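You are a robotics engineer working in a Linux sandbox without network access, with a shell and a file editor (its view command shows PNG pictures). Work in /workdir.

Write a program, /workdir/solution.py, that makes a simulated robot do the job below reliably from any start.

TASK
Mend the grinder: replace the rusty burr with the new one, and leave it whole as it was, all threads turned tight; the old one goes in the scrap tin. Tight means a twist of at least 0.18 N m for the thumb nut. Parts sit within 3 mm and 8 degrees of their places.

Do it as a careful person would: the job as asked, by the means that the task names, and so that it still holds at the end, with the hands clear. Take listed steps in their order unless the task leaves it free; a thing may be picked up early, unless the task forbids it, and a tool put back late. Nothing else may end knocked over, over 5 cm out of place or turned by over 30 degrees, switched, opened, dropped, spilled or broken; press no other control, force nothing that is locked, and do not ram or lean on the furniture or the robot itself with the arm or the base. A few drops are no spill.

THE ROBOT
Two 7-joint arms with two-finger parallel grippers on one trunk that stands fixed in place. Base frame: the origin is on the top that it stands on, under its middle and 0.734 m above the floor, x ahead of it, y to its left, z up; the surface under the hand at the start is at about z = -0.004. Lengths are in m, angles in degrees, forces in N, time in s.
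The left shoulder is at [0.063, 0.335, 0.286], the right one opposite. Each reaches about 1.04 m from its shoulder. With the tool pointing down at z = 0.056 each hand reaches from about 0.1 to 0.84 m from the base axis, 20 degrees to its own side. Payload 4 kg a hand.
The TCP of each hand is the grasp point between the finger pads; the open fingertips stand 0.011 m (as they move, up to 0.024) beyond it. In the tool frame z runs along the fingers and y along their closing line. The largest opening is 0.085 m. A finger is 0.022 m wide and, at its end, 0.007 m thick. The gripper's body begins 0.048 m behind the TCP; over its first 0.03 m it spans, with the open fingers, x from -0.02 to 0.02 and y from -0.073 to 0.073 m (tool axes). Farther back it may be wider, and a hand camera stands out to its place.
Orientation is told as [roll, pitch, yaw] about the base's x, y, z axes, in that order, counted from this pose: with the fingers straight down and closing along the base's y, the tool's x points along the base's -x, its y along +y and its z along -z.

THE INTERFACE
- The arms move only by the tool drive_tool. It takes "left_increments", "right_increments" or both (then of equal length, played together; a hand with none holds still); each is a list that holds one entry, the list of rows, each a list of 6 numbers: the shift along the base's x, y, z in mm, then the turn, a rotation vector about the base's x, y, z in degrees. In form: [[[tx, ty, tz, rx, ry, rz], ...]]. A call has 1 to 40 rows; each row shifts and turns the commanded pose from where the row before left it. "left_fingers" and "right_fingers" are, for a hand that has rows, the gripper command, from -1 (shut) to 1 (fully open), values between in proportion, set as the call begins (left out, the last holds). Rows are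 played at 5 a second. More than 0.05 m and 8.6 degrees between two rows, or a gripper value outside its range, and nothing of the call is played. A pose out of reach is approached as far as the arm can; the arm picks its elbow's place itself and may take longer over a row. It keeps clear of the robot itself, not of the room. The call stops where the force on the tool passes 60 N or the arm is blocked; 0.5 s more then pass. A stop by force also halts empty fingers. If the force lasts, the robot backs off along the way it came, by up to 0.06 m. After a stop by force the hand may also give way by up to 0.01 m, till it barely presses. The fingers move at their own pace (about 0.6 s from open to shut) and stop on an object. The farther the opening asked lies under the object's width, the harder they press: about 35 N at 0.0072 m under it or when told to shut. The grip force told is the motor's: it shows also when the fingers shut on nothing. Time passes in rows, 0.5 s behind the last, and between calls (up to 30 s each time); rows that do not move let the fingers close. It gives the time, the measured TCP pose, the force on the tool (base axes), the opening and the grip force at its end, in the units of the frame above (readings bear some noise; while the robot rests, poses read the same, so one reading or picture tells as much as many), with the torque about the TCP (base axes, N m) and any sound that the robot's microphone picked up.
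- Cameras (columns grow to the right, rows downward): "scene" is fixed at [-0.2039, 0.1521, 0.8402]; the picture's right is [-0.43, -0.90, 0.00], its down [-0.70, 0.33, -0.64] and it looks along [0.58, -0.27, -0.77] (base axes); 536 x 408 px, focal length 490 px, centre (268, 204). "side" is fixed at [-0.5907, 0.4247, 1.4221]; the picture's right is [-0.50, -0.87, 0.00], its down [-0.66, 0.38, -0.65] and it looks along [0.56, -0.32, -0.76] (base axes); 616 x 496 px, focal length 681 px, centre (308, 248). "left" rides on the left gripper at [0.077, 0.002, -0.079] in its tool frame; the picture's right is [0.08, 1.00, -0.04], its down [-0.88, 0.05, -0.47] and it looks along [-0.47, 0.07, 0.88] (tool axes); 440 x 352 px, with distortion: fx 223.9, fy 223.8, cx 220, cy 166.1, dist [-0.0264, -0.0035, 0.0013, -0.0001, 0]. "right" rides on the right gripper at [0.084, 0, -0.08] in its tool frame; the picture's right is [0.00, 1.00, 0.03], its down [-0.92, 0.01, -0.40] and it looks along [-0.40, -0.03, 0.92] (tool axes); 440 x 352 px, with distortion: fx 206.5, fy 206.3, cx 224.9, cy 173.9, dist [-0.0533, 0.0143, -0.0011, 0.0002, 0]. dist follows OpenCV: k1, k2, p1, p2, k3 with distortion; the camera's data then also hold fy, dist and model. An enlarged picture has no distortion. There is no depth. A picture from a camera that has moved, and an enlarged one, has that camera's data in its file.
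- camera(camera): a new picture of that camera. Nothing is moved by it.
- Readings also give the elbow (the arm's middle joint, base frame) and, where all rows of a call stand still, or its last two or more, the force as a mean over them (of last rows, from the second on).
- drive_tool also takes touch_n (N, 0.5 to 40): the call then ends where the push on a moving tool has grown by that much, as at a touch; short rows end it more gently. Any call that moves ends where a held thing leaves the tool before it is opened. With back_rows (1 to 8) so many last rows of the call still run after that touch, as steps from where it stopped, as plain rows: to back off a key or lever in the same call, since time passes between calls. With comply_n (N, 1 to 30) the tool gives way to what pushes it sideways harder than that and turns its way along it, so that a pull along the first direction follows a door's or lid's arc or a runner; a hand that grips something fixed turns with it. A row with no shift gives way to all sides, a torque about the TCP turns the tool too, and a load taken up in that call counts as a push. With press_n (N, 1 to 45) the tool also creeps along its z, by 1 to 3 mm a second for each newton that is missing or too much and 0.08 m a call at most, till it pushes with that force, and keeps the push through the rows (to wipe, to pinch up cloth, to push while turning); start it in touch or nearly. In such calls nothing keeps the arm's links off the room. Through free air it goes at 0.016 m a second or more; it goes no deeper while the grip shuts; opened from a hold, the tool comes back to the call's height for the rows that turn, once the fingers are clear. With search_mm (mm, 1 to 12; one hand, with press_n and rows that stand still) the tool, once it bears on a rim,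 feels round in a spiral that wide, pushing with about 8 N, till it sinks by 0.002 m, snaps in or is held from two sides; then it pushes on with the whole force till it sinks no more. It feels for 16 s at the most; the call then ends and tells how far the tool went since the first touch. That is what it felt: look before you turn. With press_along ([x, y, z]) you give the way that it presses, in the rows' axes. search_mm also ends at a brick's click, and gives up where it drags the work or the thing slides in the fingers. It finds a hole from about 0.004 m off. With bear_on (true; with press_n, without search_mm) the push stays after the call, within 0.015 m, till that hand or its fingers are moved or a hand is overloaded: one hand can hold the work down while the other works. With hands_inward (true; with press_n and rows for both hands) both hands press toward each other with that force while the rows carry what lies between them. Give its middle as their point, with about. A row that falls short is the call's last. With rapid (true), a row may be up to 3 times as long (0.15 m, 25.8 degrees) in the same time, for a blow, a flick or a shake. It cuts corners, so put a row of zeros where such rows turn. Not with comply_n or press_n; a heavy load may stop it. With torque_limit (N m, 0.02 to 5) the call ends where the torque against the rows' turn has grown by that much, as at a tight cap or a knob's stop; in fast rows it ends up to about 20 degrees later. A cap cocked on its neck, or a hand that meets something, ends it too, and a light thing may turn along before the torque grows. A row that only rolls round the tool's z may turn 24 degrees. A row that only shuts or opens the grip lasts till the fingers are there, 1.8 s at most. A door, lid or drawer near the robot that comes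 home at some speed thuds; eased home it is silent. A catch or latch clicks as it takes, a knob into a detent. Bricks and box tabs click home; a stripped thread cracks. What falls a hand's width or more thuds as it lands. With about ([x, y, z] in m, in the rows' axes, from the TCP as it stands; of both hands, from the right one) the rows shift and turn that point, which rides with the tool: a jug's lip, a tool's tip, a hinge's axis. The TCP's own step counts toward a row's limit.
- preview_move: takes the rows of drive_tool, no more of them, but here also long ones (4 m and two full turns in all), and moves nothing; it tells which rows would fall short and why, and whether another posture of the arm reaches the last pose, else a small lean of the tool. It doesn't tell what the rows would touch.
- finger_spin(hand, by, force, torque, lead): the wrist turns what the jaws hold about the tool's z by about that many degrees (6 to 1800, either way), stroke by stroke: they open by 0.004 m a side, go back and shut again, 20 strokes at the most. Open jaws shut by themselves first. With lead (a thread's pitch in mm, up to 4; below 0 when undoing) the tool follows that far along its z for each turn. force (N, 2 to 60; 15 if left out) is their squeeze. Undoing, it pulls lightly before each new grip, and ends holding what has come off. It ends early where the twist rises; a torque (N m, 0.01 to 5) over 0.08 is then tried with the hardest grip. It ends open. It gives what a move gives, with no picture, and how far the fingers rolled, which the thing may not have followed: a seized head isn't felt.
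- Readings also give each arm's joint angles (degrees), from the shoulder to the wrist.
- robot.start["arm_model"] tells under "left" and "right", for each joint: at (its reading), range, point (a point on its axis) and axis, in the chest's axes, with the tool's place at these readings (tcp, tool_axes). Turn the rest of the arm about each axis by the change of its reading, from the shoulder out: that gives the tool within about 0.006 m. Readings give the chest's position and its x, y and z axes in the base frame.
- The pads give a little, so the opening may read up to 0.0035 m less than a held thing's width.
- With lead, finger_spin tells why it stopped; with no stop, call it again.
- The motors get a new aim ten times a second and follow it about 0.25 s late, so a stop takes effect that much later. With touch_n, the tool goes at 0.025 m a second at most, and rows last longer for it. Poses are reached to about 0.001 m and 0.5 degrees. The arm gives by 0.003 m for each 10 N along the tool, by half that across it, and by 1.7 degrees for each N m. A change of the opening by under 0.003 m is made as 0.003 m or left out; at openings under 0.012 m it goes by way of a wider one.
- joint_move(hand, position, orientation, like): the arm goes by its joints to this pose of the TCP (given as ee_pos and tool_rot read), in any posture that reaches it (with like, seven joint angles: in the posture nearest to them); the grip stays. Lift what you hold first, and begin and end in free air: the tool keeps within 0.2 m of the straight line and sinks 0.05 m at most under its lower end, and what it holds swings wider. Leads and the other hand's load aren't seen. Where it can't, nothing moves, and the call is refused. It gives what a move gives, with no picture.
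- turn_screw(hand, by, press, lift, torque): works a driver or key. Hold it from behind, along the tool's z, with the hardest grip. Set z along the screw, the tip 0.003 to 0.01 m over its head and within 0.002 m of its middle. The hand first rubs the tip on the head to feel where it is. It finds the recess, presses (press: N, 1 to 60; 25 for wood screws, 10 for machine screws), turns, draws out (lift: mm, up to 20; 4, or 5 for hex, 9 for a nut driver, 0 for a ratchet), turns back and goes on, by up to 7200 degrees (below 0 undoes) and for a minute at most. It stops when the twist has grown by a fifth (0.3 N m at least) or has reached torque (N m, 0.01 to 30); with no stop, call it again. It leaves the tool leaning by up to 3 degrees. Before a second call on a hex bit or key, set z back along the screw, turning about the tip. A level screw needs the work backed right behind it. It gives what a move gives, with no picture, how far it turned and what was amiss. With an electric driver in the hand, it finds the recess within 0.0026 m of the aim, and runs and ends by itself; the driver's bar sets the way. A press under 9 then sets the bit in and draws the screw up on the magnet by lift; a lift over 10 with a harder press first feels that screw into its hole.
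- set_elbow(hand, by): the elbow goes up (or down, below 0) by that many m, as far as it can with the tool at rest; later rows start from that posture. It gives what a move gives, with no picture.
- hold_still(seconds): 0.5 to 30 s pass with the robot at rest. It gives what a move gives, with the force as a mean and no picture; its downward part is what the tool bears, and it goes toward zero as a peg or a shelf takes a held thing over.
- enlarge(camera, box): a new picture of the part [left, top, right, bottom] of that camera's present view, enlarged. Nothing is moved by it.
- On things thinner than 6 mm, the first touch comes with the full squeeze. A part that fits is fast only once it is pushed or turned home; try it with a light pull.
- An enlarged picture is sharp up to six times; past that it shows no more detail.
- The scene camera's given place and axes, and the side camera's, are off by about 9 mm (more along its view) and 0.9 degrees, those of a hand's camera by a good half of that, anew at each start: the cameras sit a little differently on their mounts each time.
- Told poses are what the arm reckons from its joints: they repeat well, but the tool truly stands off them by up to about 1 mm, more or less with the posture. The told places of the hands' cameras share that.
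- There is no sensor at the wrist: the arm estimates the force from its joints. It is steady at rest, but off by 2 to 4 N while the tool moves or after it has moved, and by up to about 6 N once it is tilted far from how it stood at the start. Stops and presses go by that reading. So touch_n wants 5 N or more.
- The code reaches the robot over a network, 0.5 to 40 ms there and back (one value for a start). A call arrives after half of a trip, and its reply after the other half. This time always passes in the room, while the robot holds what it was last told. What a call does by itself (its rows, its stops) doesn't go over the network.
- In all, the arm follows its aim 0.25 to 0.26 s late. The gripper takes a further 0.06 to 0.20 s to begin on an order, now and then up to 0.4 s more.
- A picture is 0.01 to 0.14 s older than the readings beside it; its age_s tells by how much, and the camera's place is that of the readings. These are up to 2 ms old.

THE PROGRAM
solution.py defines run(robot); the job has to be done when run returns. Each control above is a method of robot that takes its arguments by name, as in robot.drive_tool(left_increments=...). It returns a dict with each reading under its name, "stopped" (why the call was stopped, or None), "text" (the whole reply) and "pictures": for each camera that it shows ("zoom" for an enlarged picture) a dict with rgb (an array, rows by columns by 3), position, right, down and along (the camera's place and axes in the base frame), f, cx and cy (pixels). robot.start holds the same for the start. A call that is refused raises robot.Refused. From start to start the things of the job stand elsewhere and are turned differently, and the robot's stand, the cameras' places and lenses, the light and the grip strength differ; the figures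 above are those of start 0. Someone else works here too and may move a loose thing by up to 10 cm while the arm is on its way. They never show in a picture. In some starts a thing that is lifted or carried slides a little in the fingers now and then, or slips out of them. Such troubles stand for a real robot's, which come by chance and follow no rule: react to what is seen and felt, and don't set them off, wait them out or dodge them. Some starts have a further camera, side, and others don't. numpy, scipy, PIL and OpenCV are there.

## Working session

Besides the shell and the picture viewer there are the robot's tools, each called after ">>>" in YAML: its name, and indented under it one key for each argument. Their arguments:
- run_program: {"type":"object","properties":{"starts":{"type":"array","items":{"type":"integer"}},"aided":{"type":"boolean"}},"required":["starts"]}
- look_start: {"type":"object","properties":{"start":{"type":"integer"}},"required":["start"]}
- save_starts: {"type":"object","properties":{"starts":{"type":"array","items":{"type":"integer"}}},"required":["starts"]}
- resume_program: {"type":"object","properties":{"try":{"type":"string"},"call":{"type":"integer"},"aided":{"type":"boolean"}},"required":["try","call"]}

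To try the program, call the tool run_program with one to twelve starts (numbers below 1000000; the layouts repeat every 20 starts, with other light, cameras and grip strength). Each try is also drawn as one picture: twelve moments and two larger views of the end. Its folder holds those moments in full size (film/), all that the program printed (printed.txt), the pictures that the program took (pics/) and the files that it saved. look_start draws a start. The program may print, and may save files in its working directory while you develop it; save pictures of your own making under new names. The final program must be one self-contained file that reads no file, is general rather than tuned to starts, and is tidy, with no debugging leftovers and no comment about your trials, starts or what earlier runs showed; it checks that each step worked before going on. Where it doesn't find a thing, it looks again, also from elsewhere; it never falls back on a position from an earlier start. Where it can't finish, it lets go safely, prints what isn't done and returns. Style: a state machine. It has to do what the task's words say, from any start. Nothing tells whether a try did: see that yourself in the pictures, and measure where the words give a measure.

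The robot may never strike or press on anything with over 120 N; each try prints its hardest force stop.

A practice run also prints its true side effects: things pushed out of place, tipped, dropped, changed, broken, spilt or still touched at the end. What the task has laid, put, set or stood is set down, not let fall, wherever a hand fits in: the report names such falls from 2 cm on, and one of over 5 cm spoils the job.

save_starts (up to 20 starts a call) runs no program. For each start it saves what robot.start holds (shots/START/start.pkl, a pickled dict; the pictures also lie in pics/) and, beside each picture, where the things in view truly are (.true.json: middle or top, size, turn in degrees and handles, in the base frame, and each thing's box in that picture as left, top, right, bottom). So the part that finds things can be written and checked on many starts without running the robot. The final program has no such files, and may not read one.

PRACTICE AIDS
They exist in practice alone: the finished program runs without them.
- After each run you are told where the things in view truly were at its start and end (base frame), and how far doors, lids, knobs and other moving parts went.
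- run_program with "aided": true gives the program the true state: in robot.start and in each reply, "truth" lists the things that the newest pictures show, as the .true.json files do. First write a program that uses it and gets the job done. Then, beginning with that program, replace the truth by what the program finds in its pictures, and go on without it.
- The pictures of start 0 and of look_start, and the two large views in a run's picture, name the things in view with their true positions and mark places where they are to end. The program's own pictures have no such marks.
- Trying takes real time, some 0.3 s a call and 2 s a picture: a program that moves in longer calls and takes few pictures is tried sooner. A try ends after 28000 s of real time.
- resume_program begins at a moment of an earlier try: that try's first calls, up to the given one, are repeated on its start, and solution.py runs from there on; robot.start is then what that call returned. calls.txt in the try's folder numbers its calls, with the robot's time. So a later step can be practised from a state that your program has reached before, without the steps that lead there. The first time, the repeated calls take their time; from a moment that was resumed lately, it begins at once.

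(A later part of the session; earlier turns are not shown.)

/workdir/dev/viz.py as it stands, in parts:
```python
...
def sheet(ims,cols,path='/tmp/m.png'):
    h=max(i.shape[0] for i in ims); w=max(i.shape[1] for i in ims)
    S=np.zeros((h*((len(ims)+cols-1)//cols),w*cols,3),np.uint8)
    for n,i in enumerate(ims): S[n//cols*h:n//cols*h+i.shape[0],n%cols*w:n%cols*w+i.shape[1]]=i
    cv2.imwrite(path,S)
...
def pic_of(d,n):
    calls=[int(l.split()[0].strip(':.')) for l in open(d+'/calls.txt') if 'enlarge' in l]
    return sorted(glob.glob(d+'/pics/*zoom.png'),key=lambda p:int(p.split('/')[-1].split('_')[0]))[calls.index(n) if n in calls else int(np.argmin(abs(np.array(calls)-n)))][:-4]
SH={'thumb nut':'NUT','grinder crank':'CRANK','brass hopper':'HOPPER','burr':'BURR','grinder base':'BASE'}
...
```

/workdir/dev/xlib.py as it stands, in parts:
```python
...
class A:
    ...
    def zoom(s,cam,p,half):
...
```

>>> run_program:
  starts: [1010,1011,1012,1013,1014,1015,1016,1017,1018,1019,1020,1021]
  aided: false

```text
start 1010: the program ran to its end; ended at 1199 s after 554 calls; force stops 0; side effects: none; picture: runs/039_start1010/film.png
truly, at the start (base frame, m): grinder base middle [0.489, 0.054, 0.085], turned 153.0 degrees; burr middle [0.724, 0.053, 0.012], turned -157.0 degrees; brass hopper middle [0.489, 0.054, 0.115], turned 153.0 degrees; grinder crank middle [0.453, 0.073, 0.168], turned 153.0 degrees; thumb nut middle [0.489, 0.054, 0.176], turned -23.0 degrees; rusty burr middle [0.489, 0.054, 0.095], turned 153.0 degrees; scrap top [0.315, 0.108, -0.003], turned -177.0 degrees; grinder leaflet middle [0.587, -0.21, 0.126], turned 159.0 degrees; scrap tin middle [0.315, 0.108, 0.005], turned -177.0 degrees
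truly, at the end (base frame, m): grinder base middle [0.489, 0.054, 0.085], turned 153.0 degrees; burr middle [0.489, 0.054, 0.095], turned -30.0 degrees; brass hopper middle [0.49, 0.054, 0.115], turned 147.0 degrees; grinder crank middle [0.454, 0.072, 0.168], turned 153.0 degrees; thumb nut middle [0.29, -0.047, 0.002], turned -105.0 degrees; rusty burr middle [0.314, 0.107, 0.016], turned -57.0 degrees; scrap top [0.315, 0.108, -0.003], turned -177.0 degrees; scrap tin middle [0.315, 0.108, 0.005], turned -177.0 degrees; grinder leaflet middle [0.587, -0.21, 0.126], turned 159.0 degrees
Setback: stopped in row 18 (right hand): the held thing left the tool; the commanded pose is now the measured one
Setback: the fingers missed the new burr
Setback: the thumb nut does not go down the shaft
Setback: the thumb nut does not go down the shaft
Setback: the hand did not follow
Setback: the thumb nut does not go down the shaft
Setback: the hand did not follow
Setback: the thumb nut does not go down the shaft
Setback: the thumb nut does not go down the shaft
Setback: the hand did not follow
Setback: the thumb nut does not go down the shaft
Setback: the hand did not follow
Not done: thumb nut to the grinder

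start 1011: the program ran to its end; ended at 783 s after 435 calls; force stops 0; side effects: none; picture: runs/039_start1011/film.png
truly, at the start (base frame, m): grinder base middle [0.235, -0.039, 0.094], turned -75.0 degrees; burr middle [0.179, 0.259, 0.017], turned -89.0 degrees; brass hopper middle [0.235, -0.039, 0.126], turned -75.0 degrees; grinder crank middle [0.246, -0.08, 0.18], turned -75.0 degrees; thumb nut middle [0.235, -0.039, 0.19], turned -87.0 degrees; rusty burr middle [0.235, -0.039, 0.104], turned -75.0 degrees; scrap top [0.165, -0.207, 0.001], turned -97.0 degrees; grinder leaflet middle [0.485, -0.001, 0.13], turned -109.0 degrees; scrap tin middle [0.165, -0.207, 0.01], turned -97.0 degrees
truly, at the end (base frame, m): grinder base middle [0.234, -0.04, 0.094], turned -75.0 degrees; burr middle [0.235, -0.04, 0.104], turned 121.0 degrees; brass hopper middle [0.234, -0.04, 0.126], turned -76.0 degrees; grinder crank middle [0.244, -0.08, 0.182], turned -77.0 degrees; thumb nut middle [0.234, -0.04, 0.188], turned -87.0 degrees; rusty burr middle [0.166, -0.208, 0.021], turned -119.0 degrees; scrap top [0.165, -0.207, 0.001], turned -96.0 degrees
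Setback: stopped in row 22 (right hand): the held thing left the tool; the commanded pose is now the measured one
The thumb nut took a twist of 0.32 N m.
The grinder is mended.

start 1012: the program ran to its end; ended at 635 s after 367 calls; force stops 0; side effects: none; picture: runs/039_start1012/film.png
truly, at the start (base frame, m): grinder base middle [0.188, -0.133, 0.093], turned -104.0 degrees; burr middle [0.193, 0.151, 0.018], turned -75.0 degrees; brass hopper middle [0.188, -0.133, 0.123], turned -104.0 degrees; grinder crank middle [0.178, -0.173, 0.177], turned -104.0 degrees; thumb nut middle [0.188, -0.133, 0.185], turned 68.0 degrees; rusty burr middle [0.188, -0.133, 0.102], turned -104.0 degrees; scrap top [0.226, -0.319, 0.002], turned -86.0 degrees; grinder leaflet middle [0.489, -0.087, 0.131], turned -76.0 degrees; scrap tin middle [0.226, -0.319, 0.011], turned -86.0 degrees
truly, at the end (base frame, m): grinder base middle [0.188, -0.133, 0.093], turned -104.0 degrees; burr middle [0.188, -0.132, 0.102], turned -45.0 degrees; brass hopper middle [0.188, -0.132, 0.123], turned -102.0 degrees; grinder crank middle [0.177, -0.171, 0.179], turned -106.0 degrees; thumb nut middle [0.188, -0.133, 0.184], turned 110.0 degrees; rusty burr middle [0.228, -0.317, 0.022], turned -134.0 degrees; scrap top [0.226, -0.319, 0.002], turned -86.0 degrees
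Setback: stopped in row 16 (left hand): the held thing left the tool; the commanded pose is now the measured one
The thumb nut took a twist of 0.31 N m.
The grinder is mended.

start 1013: the program ran to its end; ended at 809 s after 436 calls; force stops 0; side effects: none; picture: runs/039_start1013/film.png
truly, at the start (base frame, m): grinder base middle [0.263, 0.1, 0.091], turned -81.0 degrees; burr middle [0.187, 0.254, 0.016], turned -102.0 degrees; brass hopper middle [0.263, 0.1, 0.122], turned -81.0 degrees; grinder crank middle [0.27, 0.06, 0.177], turned -81.0 degrees; thumb nut middle [0.263, 0.1, 0.183], turned 84.0 degrees; rusty burr middle [0.263, 0.1, 0.101], turned -81.0 degrees; scrap top [0.213, -0.169, 0.001], turned -80.0 degrees; grinder leaflet middle [0.519, 0.039, 0.129], turned -93.0 degrees; scrap tin middle [0.213, -0.169, 0.009], turned -80.0 degrees
truly, at the end (base frame, m): grinder base middle [0.262, 0.099, 0.091], turned -82.0 degrees; burr middle [0.262, 0.099, 0.101], turned 77.0 degrees; brass hopper middle [0.262, 0.099, 0.122], turned -83.0 degrees; grinder crank middle [0.266, 0.059, 0.177], turned -85.0 degrees; thumb nut middle [0.262, 0.099, 0.183], turned -70.0 degrees; rusty burr middle [0.213, -0.17, 0.02], turned -112.0 degrees; scrap top [0.213, -0.169, 0.001], turned -80.0 degrees
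Setback: the hand did not follow
The thumb nut took a twist of 0.34 N m.
The grinder is mended.

start 1014: the program ran to its end; ended at 622 s after 356 calls; force stops 0; side effects: none; picture: runs/039_start1014/film.png
truly, at the start (base frame, m): grinder base middle [0.557, 0.024, 0.089], turned 86.0 degrees; burr middle [0.418, -0.26, 0.016], turned 69.0 degrees; brass hopper middle [0.557, 0.024, 0.119], turned 86.0 degrees; grinder crank middle [0.56, 0.063, 0.172], turned 86.0 degrees; thumb nut middle [0.557, 0.024, 0.178], turned -82.0 degrees; rusty burr middle [0.557, 0.024, 0.099], turned 86.0 degrees; scrap top [0.398, 0.195, 0.001], turned 92.0 degrees; grinder leaflet middle [0.217, 0.014, 0.13], turned 88.0 degrees; scrap tin middle [0.398, 0.195, 0.011], turned 92.0 degrees
truly, at the end (base frame, m): grinder base middle [0.557, 0.023, 0.089], turned 86.0 degrees; burr middle [0.558, 0.023, 0.099], turned 53.0 degrees; brass hopper middle [0.558, 0.024, 0.119], turned 86.0 degrees; grinder crank middle [0.562, 0.063, 0.173], turned 84.0 degrees; thumb nut middle [0.557, 0.023, 0.178], turned 41.0 degrees; rusty burr middle [0.397, 0.195, 0.02], turned -4.0 degrees; scrap top [0.398, 0.195, 0.001], turned 92.0 degrees
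The thumb nut took a twist of 0.33 N m.
The grinder is mended.

start 1015: the program ran to its end; ended at 776 s after 435 calls; force stops 0; side effects: none; picture: runs/039_start1015/film.png
truly, at the start (base frame, m): grinder base middle [0.229, -0.022, 0.086], turned -90.0 degrees; burr middle [0.186, 0.217, 0.013], turned -97.0 degrees; brass hopper middle [0.229, -0.022, 0.116], turned -90.0 degrees; grinder crank middle [0.229, -0.061, 0.17], turned -90.0 degrees; thumb nut middle [0.229, -0.022, 0.175], turned -90.0 degrees; rusty burr middle [0.229, -0.022, 0.096], turned -90.0 degrees; scrap top [0.168, -0.199, -0.002], turned -105.0 degrees; grinder leaflet middle [0.47, 0.069, 0.127], turned -97.0 degrees; scrap tin middle [0.168, -0.199, 0.007], turned -105.0 degrees
truly, at the end (base frame, m): grinder base middle [0.23, -0.022, 0.086], turned -91.0 degrees; burr middle [0.23, -0.022, 0.096], turned 21.0 degrees; brass hopper middle [0.23, -0.022, 0.116], turned -92.0 degrees; grinder crank middle [0.229, -0.061, 0.17], turned -92.0 degrees; thumb nut middle [0.23, -0.022, 0.175], turned 135.0 degrees; rusty burr middle [0.169, -0.2, 0.017], turned -150.0 degrees; scrap top [0.168, -0.199, -0.002], turned -105.0 degrees
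The thumb nut took a twist of 0.33 N m.
The grinder is mended.

start 1016: the program ran to its end; ended at 753 s after 420 calls; force stops 0; side effects: none; picture: runs/039_start1016/film.png
truly, at the start (base frame, m): grinder base middle [0.169, -0.081, 0.086], turned -127.0 degrees; burr middle [0.201, 0.167, 0.013], turned -63.0 degrees; brass hopper middle [0.169, -0.081, 0.115], turned -127.0 degrees; grinder crank middle [0.145, -0.113, 0.169], turned -127.0 degrees; thumb nut middle [0.169, -0.081, 0.174], turned -127.0 degrees; rusty burr middle [0.169, -0.081, 0.095], turned -127.0 degrees; scrap top [0.186, -0.269, -0.002], turned -74.0 degrees; grinder leaflet middle [0.487, 0.024, 0.127], turned -106.0 degrees
truly, at the end (base frame, m): grinder base middle [0.169, -0.081, 0.086], turned -127.0 degrees; burr middle [0.169, -0.081, 0.095], turned 102.0 degrees; brass hopper middle [0.169, -0.081, 0.115], turned -126.0 degrees; grinder crank middle [0.145, -0.112, 0.169], turned -128.0 degrees; thumb nut middle [0.169, -0.081, 0.174], turned 160.0 degrees; rusty burr middle [0.187, -0.269, 0.017], turned -141.0 degrees; scrap top [0.186, -0.269, -0.002], turned -74.0 degrees
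The thumb nut took a twist of 0.26 N m.
The grinder is mended.

start 1017: the program ran to its end; ended at 2400 s after 1620 calls; force stops 0; side effects: none; picture: runs/039_start1017/film.png
truly, at the start (base frame, m): grinder base middle [0.21, -0.077, 0.093], turned -97.0 degrees; burr middle [0.207, 0.181, 0.016], turned -76.0 degrees; brass hopper middle [0.21, -0.077, 0.125], turned -97.0 degrees; grinder crank middle [0.205, -0.119, 0.18], turned -97.0 degrees; thumb nut middle [0.21, -0.077, 0.189], turned -22.0 degrees; rusty burr middle [0.21, -0.077, 0.104], turned -97.0 degrees; scrap top [0.205, -0.25, 0.001], turned -78.0 degrees; grinder leaflet middle [0.427, 0.031, 0.129], turned -99.0 degrees; scrap tin middle [0.205, -0.25, 0.01], turned -78.0 degrees
truly, at the end (base frame, m): grinder base middle [0.21, -0.077, 0.093], turned -97.0 degrees; burr middle [0.207, 0.181, 0.016], turned -76.0 degrees; brass hopper middle [0.289, -0.218, 0.038], turned 1.0 degrees; grinder crank middle [-0.01, -0.147, 0.012], turned 165.0 degrees; thumb nut middle [0.058, -0.019, 0.009], turned 168.0 degrees; rusty burr middle [0.207, -0.25, 0.021], turned -123.0 degrees; scrap top [0.205, -0.25, 0.001], turned -78.0 degrees; grinder leaflet middle [0.433, 0.03, 0.129], turned -100.0 degrees
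Setback: stopped in row 10 (right hand): the held thing left the tool; the commanded pose is now the measured one
Setback: stopped in row 3 (left hand): the force on the tool changed by as much as was asked; the commanded pose now lies on the row's line, as far along as the tool got
Setback: stopped in row 16 (left hand): the held thing left the tool; the commanded pose is now the measured one
Setback: the thumb nut cannot be seen or reached
Setback: the thumb nut cannot be seen or reached
Setback: the thumb nut cannot be seen or reached
Setback: the thumb nut cannot be seen or reached
Setback: the thumb nut cannot be seen or reached
Setback: the thumb nut cannot be seen or reached
Not done: thumb nut to the table; new burr to the grinder; hopper to the grinder; crank to the grinder; thumb nut to the grinder

start 1018: the program ran to its end; ended at 833 s after 567 calls; force stops 0; side effects: none; picture: runs/039_start1018/film.png
truly, at the start (base frame, m): grinder base middle [0.054, -0.188, 0.081], turned -104.0 degrees; burr middle [0.234, 0.109, 0.009], turned -106.0 degrees; brass hopper middle [0.054, -0.188, 0.11], turned -104.0 degrees; grinder crank middle [0.044, -0.226, 0.162], turned -104.0 degrees; thumb nut middle [0.054, -0.188, 0.169], turned 168.0 degrees; rusty burr middle [0.054, -0.188, 0.09], turned -104.0 degrees; scrap top [0.222, -0.338, -0.006], turned -83.0 degrees; grinder leaflet middle [0.468, -0.098, 0.123], turned -107.0 degrees
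truly, at the end (base frame, m): grinder base middle [0.053, -0.189, 0.081], turned -104.0 degrees; burr middle [0.054, -0.189, 0.09], turned -106.0 degrees; brass hopper middle [0.053, -0.189, 0.11], turned -105.0 degrees; grinder crank middle [0.043, -0.226, 0.163], turned -106.0 degrees; thumb nut middle [0.053, -0.189, 0.168], turned 4.0 degrees; rusty burr middle [0.222, -0.338, 0.013], turned -119.0 degrees; scrap top [0.222, -0.338, -0.006], turned -83.0 degrees
The thumb nut took a twist of 0.29 N m.
The grinder is mended.

start 1019: the program ran to its end; ended at 751 s after 414 calls; force stops 0; side effects: none; picture: runs/039_start1019/film.png
truly, at the start (base frame, m): grinder base middle [0.204, -0.018, 0.091], turned -48.0 degrees; burr middle [0.181, 0.234, 0.015], turned -104.0 degrees; brass hopper middle [0.204, -0.018, 0.122], turned -48.0 degrees; grinder crank middle [0.231, -0.049, 0.179], turned -48.0 degrees; thumb nut middle [0.204, -0.018, 0.184], turned -48.0 degrees; rusty burr middle [0.204, -0.018, 0.101], turned -48.0 degrees; scrap top [0.166, -0.192, 0.0], turned -88.0 degrees; grinder leaflet middle [0.423, -0.035, 0.128], turned -91.0 degrees; scrap tin middle [0.166, -0.192, 0.01], turned -88.0 degrees
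truly, at the end (base frame, m): grinder base middle [0.204, -0.019, 0.091], turned -47.0 degrees; burr middle [0.204, -0.019, 0.101], turned -89.0 degrees; brass hopper middle [0.204, -0.019, 0.122], turned -48.0 degrees; grinder crank middle [0.231, -0.05, 0.179], turned -49.0 degrees; thumb nut middle [0.204, -0.019, 0.184], turned 98.0 degrees; rusty burr middle [0.168, -0.193, 0.02], turned -77.0 degrees; scrap top [0.166, -0.192, 0.0], turned -88.0 degrees
The thumb nut took a twist of 0.39 N m.
The grinder is mended.

start 1020: the program ran to its end; ended at 822 s after 444 calls; force stops 0; side effects: none; picture: runs/039_start1020/film.png
truly, at the start (base frame, m): grinder base middle [0.201, -0.014, 0.088], turned -57.0 degrees; burr middle [0.248, 0.098, 0.015], turned -84.0 degrees; brass hopper middle [0.201, -0.014, 0.118], turned -57.0 degrees; grinder crank middle [0.223, -0.048, 0.173], turned -57.0 degrees; thumb nut middle [0.201, -0.014, 0.178], turned -57.0 degrees; rusty burr middle [0.201, -0.014, 0.098], turned -57.0 degrees; scrap top [0.273, -0.336, 0.0], turned -83.0 degrees; grinder leaflet middle [0.467, -0.178, 0.129], turned -80.0 degrees; scrap tin middle [0.273, -0.336, 0.008], turned -83.0 degrees
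truly, at the end (base frame, m): grinder base middle [0.201, -0.015, 0.088], turned -58.0 degrees; burr middle [0.202, -0.015, 0.098], turned -79.0 degrees; brass hopper middle [0.201, -0.015, 0.118], turned -59.0 degrees; grinder crank middle [0.222, -0.049, 0.173], turned -59.0 degrees; thumb nut middle [0.201, -0.015, 0.178], turned -79.0 degrees; rusty burr middle [0.274, -0.335, 0.019], turned -55.0 degrees; scrap top [0.273, -0.336, 0.0], turned -83.0 degrees
Setback: stopped in row 21 (right hand): the held thing left the tool; the commanded pose is now the measured one
The thumb nut took a twist of 0.33 N m.
The grinder is mended.

start 1021: the program ran to its end; ended at 781 s after 425 calls; force stops 0; side effects: none; picture: runs/039_start1021/film.png
truly, at the start (base frame, m): grinder base middle [0.246, 0.026, 0.095], turned -131.0 degrees; burr middle [0.238, 0.226, 0.018], turned -54.0 degrees; brass hopper middle [0.246, 0.026, 0.127], turned -131.0 degrees; grinder crank middle [0.218, -0.006, 0.182], turned -131.0 degrees; thumb nut middle [0.246, 0.026, 0.191], turned -58.0 degrees; rusty burr middle [0.246, 0.026, 0.106], turned -131.0 degrees; scrap top [0.25, -0.194, 0.002], turned -60.0 degrees; grinder leaflet middle [0.52, 0.006, 0.131], turned -91.0 degrees
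truly, at the end (base frame, m): grinder base middle [0.246, 0.026, 0.095], turned -131.0 degrees; burr middle [0.246, 0.026, 0.106], turned -87.0 degrees; brass hopper middle [0.246, 0.025, 0.127], turned -130.0 degrees; grinder crank middle [0.219, -0.006, 0.184], turned -132.0 degrees; thumb nut middle [0.246, 0.026, 0.19], turned -40.0 degrees; rusty burr middle [0.251, -0.194, 0.022], turned -145.0 degrees; scrap top [0.25, -0.194, 0.002], turned -60.0 degrees
Setback: the hand did not follow
The thumb nut took a twist of 0.33 N m.
The grinder is mended.
```

```bash
cd /workdir; cp solution.py solution_039.py; rm -rf src_v6; cp -r src src_v6; ls runs/039_start1010; wc -l runs/039_start1010/calls.txt; sed -n '330,345p' runs/039_start1010/calls.txt | cut -c1-250; ls runs/039_start1010/pics | tail -5
```

```text
calls.txt
film
film.png
pics
printed.txt
solution.py
554 runs/039_start1010/calls.txt
330 605.5 s enlarge
331 606.9 s drive_tool
332 608.0 s drive_tool
333 608.0 s enlarge
334 609.6 s drive_tool
335 617.8 s drive_tool
336 618.7 s drive_tool
337 621.0 s drive_tool
338 621.0 s enlarge
339 621.9 s drive_tool
340 626.2 s drive_tool
341 626.2 s enlarge
342 628.1 s drive_tool
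343 631.2 s drive_tool
344 632.1 s drive_tool
345 634.6 s drive_tool
579_zoom.png
582_zoom.json
582_zoom.png
600_zoom.json
600_zoom.png
```

View /workdir/runs/039_start1010/film.png

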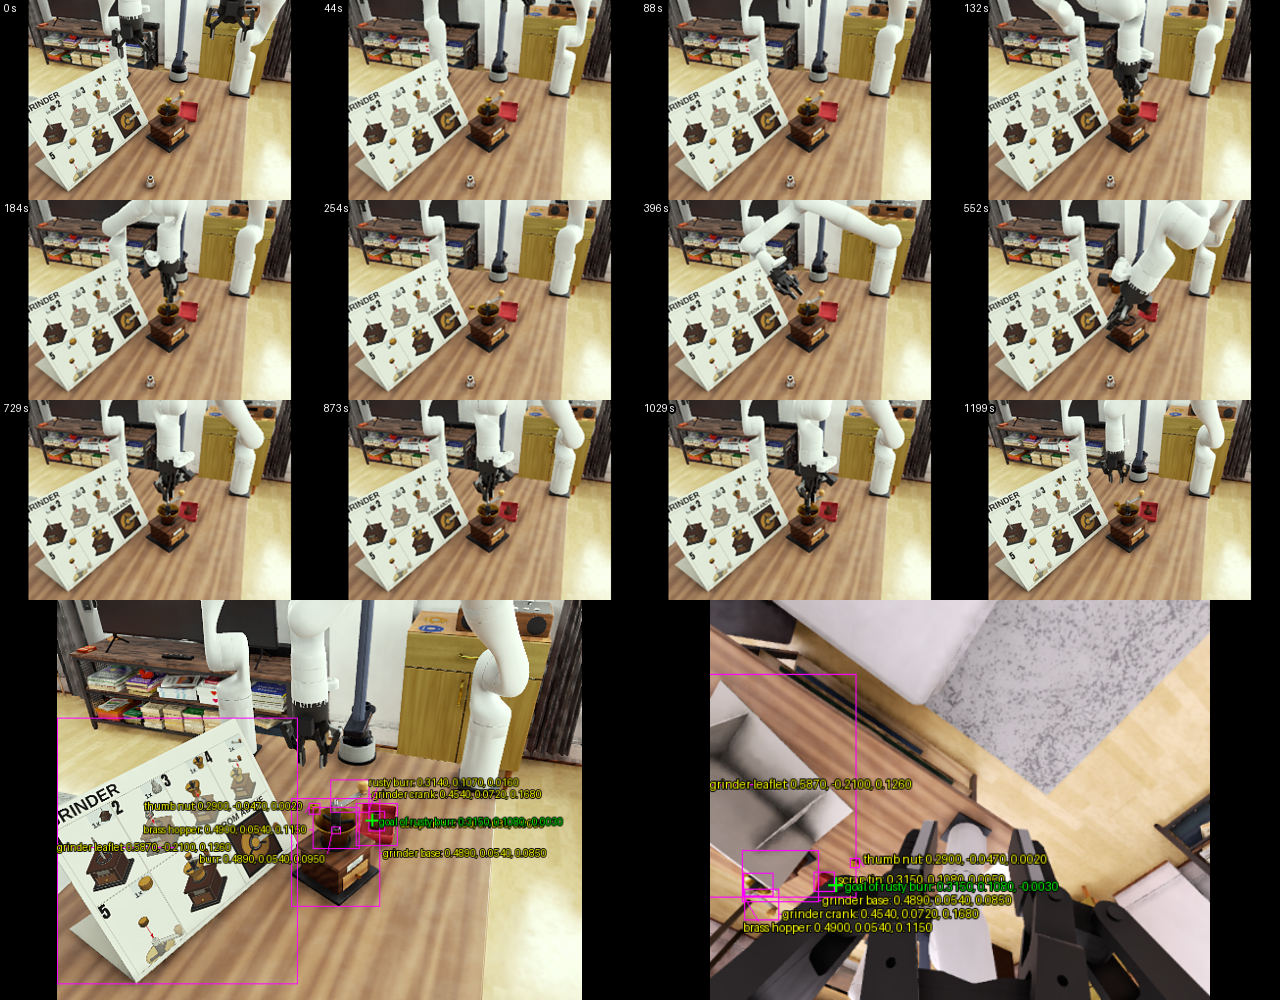

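```bash
cd /workdir/dev; python - <<'E'
from viz import *
d='/workdir/runs/039_start1010'
ps=sorted(glob.glob(d+'/pics/*zoom.png'),key=lambda p:int(p.split('/')[-1].split('_')[0]))
calls=[int(l.split()[0]) for l in open(d+'/calls.txt') if 'enlarge' in l]
ims=[]
for p,c in zip(ps,calls):
    if c>=340:
        im=cv2.imread(p); cv2.putText(im,str(c),(4,22),0,.8,(255,255,0),2); ims.append(cv2.resize(im,None,fx=.6,fy=.6,interpolation=cv2.INTER_AREA))
print(len(ims)); sheet(ims[:30],6)
E
```

```text
34
```

View /tmp/m.png

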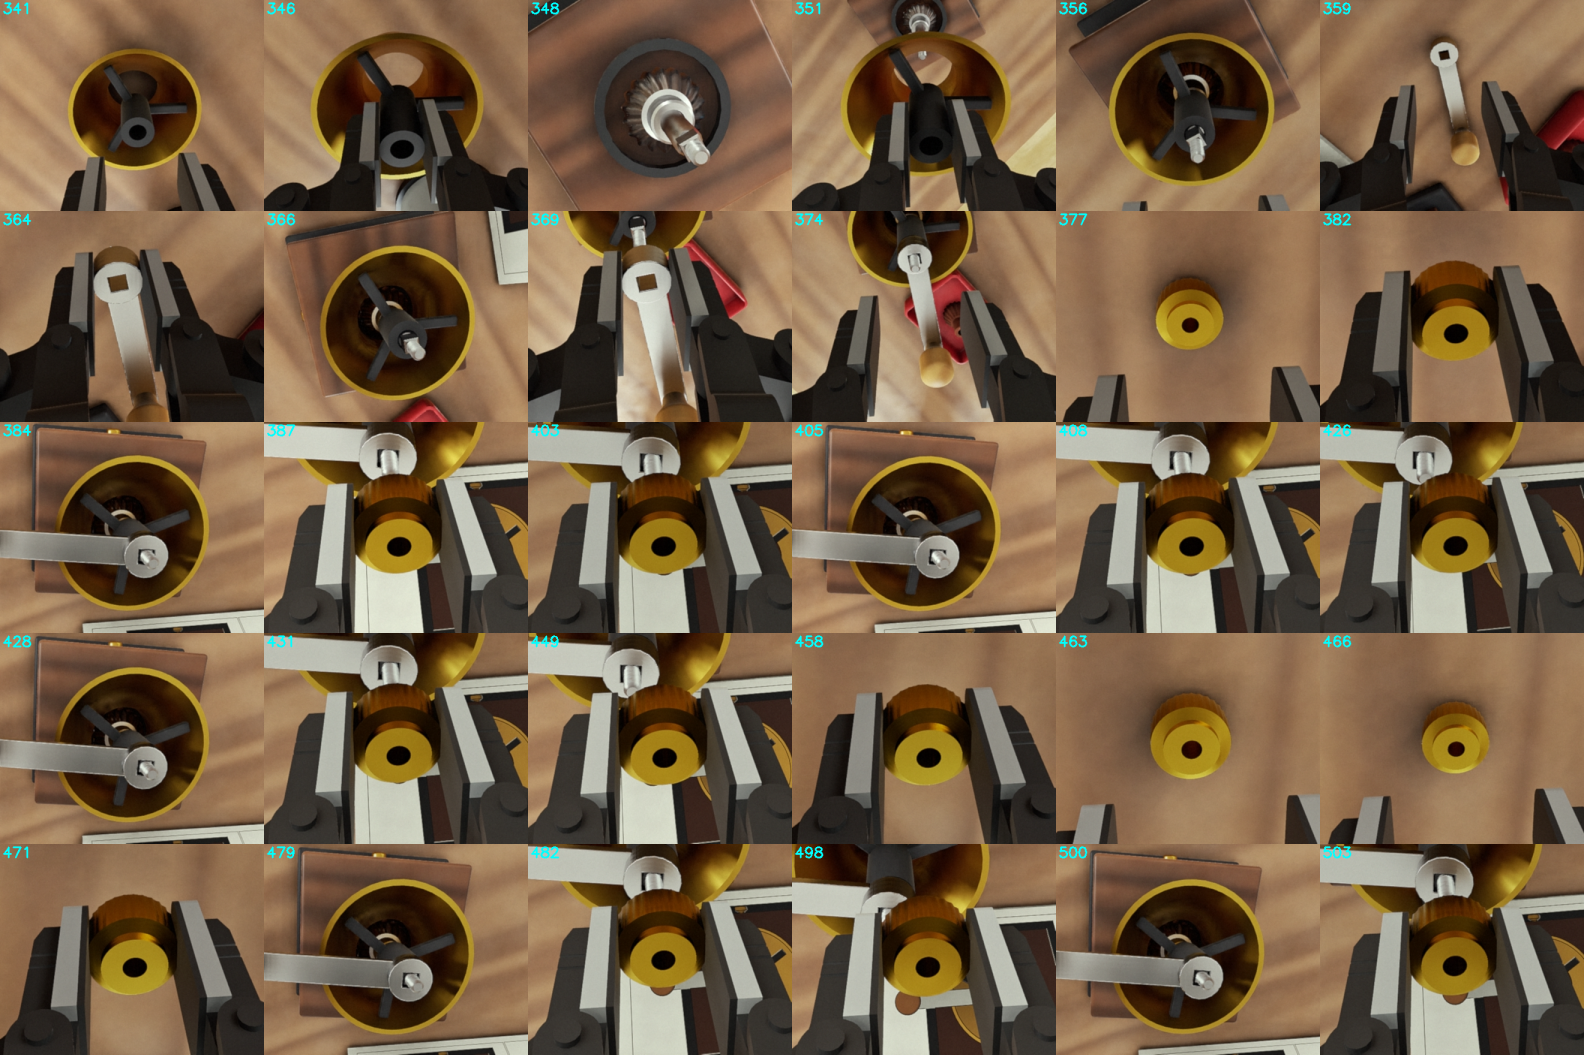

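```bash
cd /workdir/dev; python - <<'E'
from viz import *
d='/workdir/runs/039_start1010'
ps=sorted(glob.glob(d+'/pics/*zoom.png'),key=lambda p:int(p.split('/')[-1].split('_')[0]))
calls=[int(l.split()[0]) for l in open(d+'/calls.txt') if 'enlarge' in l]
ims=[]
for p,c in zip(ps,calls):
    if 110<=c<=215:
        im=cv2.imread(p); cv2.putText(im,str(c),(4,22),0,.8,(255,255,0),2); ims.append(cv2.resize(im,None,fx=.4,fy=.4,interpolation=cv2.INTER_AREA))
print(len(ims)); sheet(ims[:48],8)
E
cat ../src/20_vision.py; sed -n 1,200p ../src/10_shapes.py | grep -n -A3 "^NUT"
```

```text
17
# ---------------------------------------------------------------- vision

LIKELY = 0.43  # the share of a part's edges that shows that it is where it is expected
DISTINCT = 0.15  # the least contrast in colour that a part has with what is round it
SURE = 0.9  # the sum of the two that shows a part anywhere


class Body:
    """A shape at a pose and a scale."""

    def __init__(self, shape, frame, scale=1.0):
        self.shape, self.frame, self.scale = shape, frame, scale

    def local(self, points):
        return carry(inverse(self.frame), points) / self.scale

    def holds(self, points):
        points = self.local(points)
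        return np.any([solid.holds(points) for solid in self.shape], 0)

    def distance(self, points):
        points = self.local(points)
        return np.min([solid.distance(points) for solid in self.shape], 0) * self.scale

    def corners(self):
        return carry(self.frame, np.vstack([solid.corners() for solid in self.shape]) * self.scale)

    @property
    def at(self):
        return self.frame[:3, 3]

    @property
    def middle(self):
        corners = self.corners()
        return (corners.min(0) + corners.max(0)) / 2

    @property
    def radius(self):
        return norm(self.corners() - self.middle).max()

    @property
    def bottom(self):
        return self.corners()[:, 2].min()

    @property
    def top(self):
        return self.corners()[:, 2].max()

    def moved(self, frame):
        return Body(self.shape, frame, self.scale)

    def resting(self, axes):
        """The pose with these axes in which the body rests on the origin."""
        body = self.moved(pose(axes=axes))
        return pose(-np.r_[body.middle[:2], body.bottom], axes)

    def edges(self, eye, others=(), step=1.2 * MM):
        """The points and directions of the edges that an eye sees past the other bodies."""
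        found = [edge for solid in self.shape for edge in solid.edges(self.local(eye), step)]
        points = carry(self.frame, np.vstack([edge[0] for edge in found]) * self.scale)
        along = np.vstack([edge[1] for edge in found]) @ self.frame[:3, :3].T
        for body in (self, *others):
            rays = points[:, None] + unit(eye - points)[:, None] * np.geomspace(0.6 * MM, 0.1, 50)[:, None]
            seen = ~body.holds(rays).any(1)
            points, along = points[seen], along[seen]
        return points, along


class View:
    """An undistorted picture.  It shares with its camera fix, the mount's correction (a shift,
    then a turn in rad), and white, the colour cast."""

    def __init__(self, picture, fix, white=1.0, fingers=()):
        self.rgb, self.f = picture["rgb"], picture["f"]
        self.fix, self.white, self.fingers = fix, white, list(fingers)
        self.centre = np.array([picture["cx"], picture["cy"]]) - 0.5
        self.size = np.array(self.rgb.shape[1::-1])
        self.told = pose(picture["position"], np.array([picture[k] for k in ("right", "down", "along")]).T)

    @property
    def frame(self):
        return self.told @ pose(self.fix[:3], Rotation.from_rotvec(-self.fix[3:]).as_matrix())

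    @property
    def eye(self):
        return self.frame[:3, 3]

    def project(self, points):
        points = carry(inverse(self.frame), points)
        return points[..., :2] / np.maximum(points[..., 2:], 1e-3) * self.f + self.centre

    def onto(self, pixels, height):
        """Where the pixels' rays meet a level plane."""
        flat = (np.asarray(pixels, float) - self.centre) / self.f
        rays = np.concatenate([flat, np.ones_like(flat[..., :1])], -1) @ self.frame[:3, :3].T
        return self.eye + rays * (height - self.eye[2]) / np.minimum(rays[..., 2:], -1e-3)

    def shows(self, pixels, border=2):
        return np.all((pixels >= border) & (pixels < self.size - 1 - border), -1)

    def normals(self, points, along):
        return unit(self.project(points + 1e-4 * along) - self.project(points))[:, ::-1] * [1, -1]

    def sample(self, image, points):
        """The image's values where the points are seen, and which of them are in the picture."""
        pixels = self.project(points)
        u, v = np.moveaxis(np.clip(np.round(pixels), 0, self.size - 1).astype(int), -1, 0)
        return image[v, u], self.shows(pixels)

    def covered(self, bodies):
        """The mask of the pixels that these bodies take up."""
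        mask = np.zeros(self.rgb.shape[:2], np.uint8)
        for body in bodies:
            for piece in (piece for solid in body.shape for piece in solid.pieces):
                corners = carry(body.frame, piece * body.scale)
                pixels = np.clip(self.project(corners), -20000, 20000).round().astype(np.int32)
                if np.all((corners - self.eye) @ self.frame[:3, 2] > 0.01):
                    cv2.fillConvexPoly(mask, cv2.convexHull(pixels), 1)
        return mask

    def free_of(self, bodies):
        """Which pixels lie well outside these bodies and the fingers."""
        return cv2.dilate(self.covered([*bodies, *self.fingers]), np.ones((9, 9))) == 0

    @property
    def colours(self):
        return cv2.blur((self.rgb / self.white).astype(np.float32), (3, 3))

    @cached_property
    def smooth(self):
        return cv2.GaussianBlur(np.sqrt((self.rgb.astype(np.float32) + 10) * 245), (0, 0), 0.9)

    @cached_property
    def slopes(self):
        dx, dy = (cv2.Sobel(self.smooth, cv2.CV_32F, *order) for order in ((1, 0), (0, 1)))
        channel = np.hypot(dx, dy).argmax(2)[..., None]
        return [np.take_along_axis(slope, channel, 2)[..., 0] for slope in (dx, dy)]

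    @cached_property
    def grain(self):
        """The slope, in grey levels a pixel, that grain and wood figure reach."""
        return max(1.2, 2.5 * np.percentile(np.hypot(*self.slopes), 35) / 8)

    @cached_property
    def edge_distance(self):
        """For each of eight directions, the pixels' distance from the nearest such edge."""
        dx, dy = self.slopes
        edge = cv2.Canny(dx.astype(np.int16), dy.astype(np.int16), 8 * self.grain, 16 * self.grain,
                         L2gradient=True) > 0
        angle = np.degrees(np.arctan2(dy, dx))
        return np.array([cv2.distanceTransform((~edge | (abs(wrap(angle - 22.5 * k, 180)) > 22)).astype(np.uint8),
                                               cv2.DIST_L2, 3) for k in range(8)])

    def match(self, body, shifts, slack, others=(), step=2.5 * MM):
        """How well the body's edges lie on the picture's, from 0 to 1, for each shift."""
        points, along = body.edges(self.eye, [*others, *self.fingers], step)
        if len(points) < 8:
            return np.zeros(len(shifts))
        normals = self.normals(points, along)
        kind = np.round(bearing(normals.T) / 22.5).astype(int) % 8
        slack = max(1.8, slack * self.f / norm(body.frame[:3, 3] - self.eye))
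        scores = []
        for some in np.array_split(shifts, len(shifts) // 4000 + 1):
            pixels = self.project(points + some[:, None])
            u, v = np.clip(np.round(pixels), 0, self.size - 1).astype(int).transpose(2, 0, 1)
            near = np.maximum(0, 1 - self.edge_distance[kind, v, u] / slack)
            scores.append((near * self.shows(pixels)).mean(1))
        return np.concatenate(scores)

    def edge_offsets(self, pixels, normals, reach):
        """The distance along each normal to the best edge, and whether there is one."""
        steps = span(reach + 1, 0.5)
        u, v = (pixels[:, None] + steps[:, None] * normals[:, None]).astype(np.float32).transpose(2, 0, 1)
        dx, dy = (cv2.remap(slope, u, v, cv2.INTER_CUBIC) / 8 for slope in self.slopes)
        across = abs(dx * normals[:, :1] + dy * normals[:, 1:])
        before, here, after = across[:, :-2], across[:, 1:-1], across[:, 2:]
        peak = (here >= before) & (here > after) & (here > self.grain) & (here > 0.8 * np.hypot(dx, dy)[:, 1:-1])
        worth = peak * np.sqrt(here) * np.exp(-(steps[1:-1] / reach) ** 2)
        best = np.arange(len(pixels)), worth.argmax(1)
        fine = 0.25 * (after - before)[best] / np.maximum((2 * here - before - after)[best], 1e-6)
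        return steps[1:-1][best[1]] + fine, peak[best] & self.shows(pixels)

    def slide(self, body, half, others=(), ways=(X, Y), rounds=6):
        """Shift the body along these ways to where its edges match best; give how well they do."""
        step = max(half / 7, 0.5 * MM)
        for _ in range(rounds):
            shifts = grid(*[span(half, step)] * len(ways)) @ np.array(ways)
            scores = self.match(body, shifts, max(1.5 * step, MM), others)
            body.frame = shifted(body.frame, shifts[scores.argmax()])
            if step < 0.7 * MM:
                break
            half, step = 2 * step, max(step / 2.5, 0.5 * MM)
        return scores.max()

    def best_of(self, bodies, half, others=(), ways=(X, Y)):
        """The one of the bodies that slides to the best match."""
        if len(bodies) > 15 and half > 0.01:
            bodies, half = sorted(bodies, key=lambda body: -self.slide(body, half, (), ways, 1))[:6], half / 3
        return max(bodies, key=lambda body: self.slide(body, half, others, ways))

    def fit(self, body, shifts, turns=(), others=()):
        """Fit the body closely to the picture's edges; give the share of its edges that are there.

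        It may move along the vectors shifts and turn about the vectors turns, by about their lengths.
        """
        freedom = np.array([[*v, 0, 0, 0] for v in shifts] + [[0, 0, 0, *np.radians(v)] for v in turns]).T
        total, share = np.zeros(freedom.shape[1]), 0.0
        blur = max(1.2, 0.35 * MM * self.f / norm(body.middle - self.eye))
        for reach in blur * np.array([4.5, 3, 3, 2, 1.6, 1.6]):
            points, along = body.edges(self.eye, [*others, *self.fingers])
            if len(points) < 12:
                return 0.0
            normals, pixels = self.normals(points, along), self.project(points)
            gaps, found = self.edge_offsets(pixels, normals, reach)
            seen, middle = carry(inverse(self.frame), points), points.mean(0)
            pull = np.c_[normals, -(normals * seen[:, :2]).sum(1) / seen[:, 2]] * self.f / seen[:, 2:]
            pull = pull @ self.frame[:3, :3].T
            rows, gaps = np.c_[pull, np.cross(points - middle, pull)][found] @ freedom, gaps[found]
            step = np.zeros_like(total)
            for _ in range(5):
                weighted = rows.T / (1 + ((gaps - rows @ step) / (0.35 * reach)) ** 2) / blur ** 2
                step = np.linalg.solve(weighted @ rows + np.eye(len(step)), weighted @ gaps - total)
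            total += step
            change = freedom @ step
            body.frame = shifted(turned(body.frame, np.degrees(change[3:]), middle), change[:3])
            share = (abs(gaps - rows @ step) < blur).sum() / max(self.shows(pixels).sum(), 0.7 * len(points))
        return share

    def tip_about(self, body, others):
        """The body, tipped and turned step by step for as long as clearly more of its edges are then seen."""
        share = self.fit(body, np.eye(3) * MM, (), others)
        while True:
            twists, found = np.array([9 * X, 9 * Y, 20 * body.frame[:3, 2]]), []
            for twist in (0 * Z, *twists, *-twists):
                trial = body.moved(turned(body.frame, twist, body.middle))
                self.slide(trial, 0.005, others, (X, Y, 0.6 * Z))
                found.append((self.fit(trial, np.eye(3) * 0.002, np.eye(3) * 4, others), trial))
            better, trial = max(found, key=lambda entry: entry[0])
            if better < share + 0.07:
                return body, share
            body, share = trial, better


def calibrate(views, body, point, sized):
    """Correct a hand camera's mount so that all its views agree on where the body is.

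    point is the best seen point of the body, in its own frame.  With sized, the body's scale
    and height are known.  Gives the views' remaining disagreement.
    """
    fix = views[0].fix
    guess = np.r_[carry(body.frame, point * body.scale), body.scale, np.zeros(6)]
    doubt = np.r_[0.1, 0.1, (0.5 * MM, 0.001) if sized else (0.02, 0.05), [6 * MM] * 3, [0.01] * 3]

    def misses(x):
        fix[:] = x[4:]
        seen = np.array([sight for _, sight in sights])
        gaps = seen - np.array([carry(inverse(view.frame), x[:3]) for view, _ in sights]) / x[3]
        depths = unit(seen) * (unit(seen) * gaps).sum(1, keepdims=True)
        return gaps - depths * (1 - body.radius / norm(seen))[:, None]

    for half in (0.025, 0.007, 0.001):
        sights = []
        for view in views:
            seen = body.moved(body.frame)
            view.slide(seen, half, ways=(*view.frame[:3, :2].T, unit(body.middle - view.eye)))
            if view.fit(seen, np.eye(3) * 0.01, np.eye(3) * (half > 0.01)) > LIKELY:
                sights.append((view, carry(inverse(view.frame) @ seen.frame, point * body.scale) / body.scale))
        if len(sights) < max(3, len(views) - 1):
            return np.inf
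        best = least_squares(lambda x: np.r_[misses(x).ravel() / (0.12 * MM), (x - guess) / doubt], guess,
                             x_scale=MM, loss="soft_l1", f_scale=2).x
        worst = norm(misses(best)).max()
        body.scale = best[3]
        body.frame = shifted(body.frame, best[:3] - carry(body.frame, point * body.scale))
    return worst
93:NUT = [Lathe([(3, 0), (8.6, 0), (8.6, 3), (12.5, 4.2), (12.5, 15), (11.4, 16), (5, 18.5), (0, 18.5), (0, 14), (3, 14)],
94-             [0, 1, 3, 4], [1, 3, 5])]
95-CRANK = [Lathe([(0, 0), (10.1, 0), (10.1, 11), (0, 11)], [1, 2], [1]),
96-         Lathe([(0, 3.5), (5.3, 3.5), (6.2, 9), (11, 13.5), (11, 25.5), (9.3, 28), (4.5, 31), (0, 31)],
```

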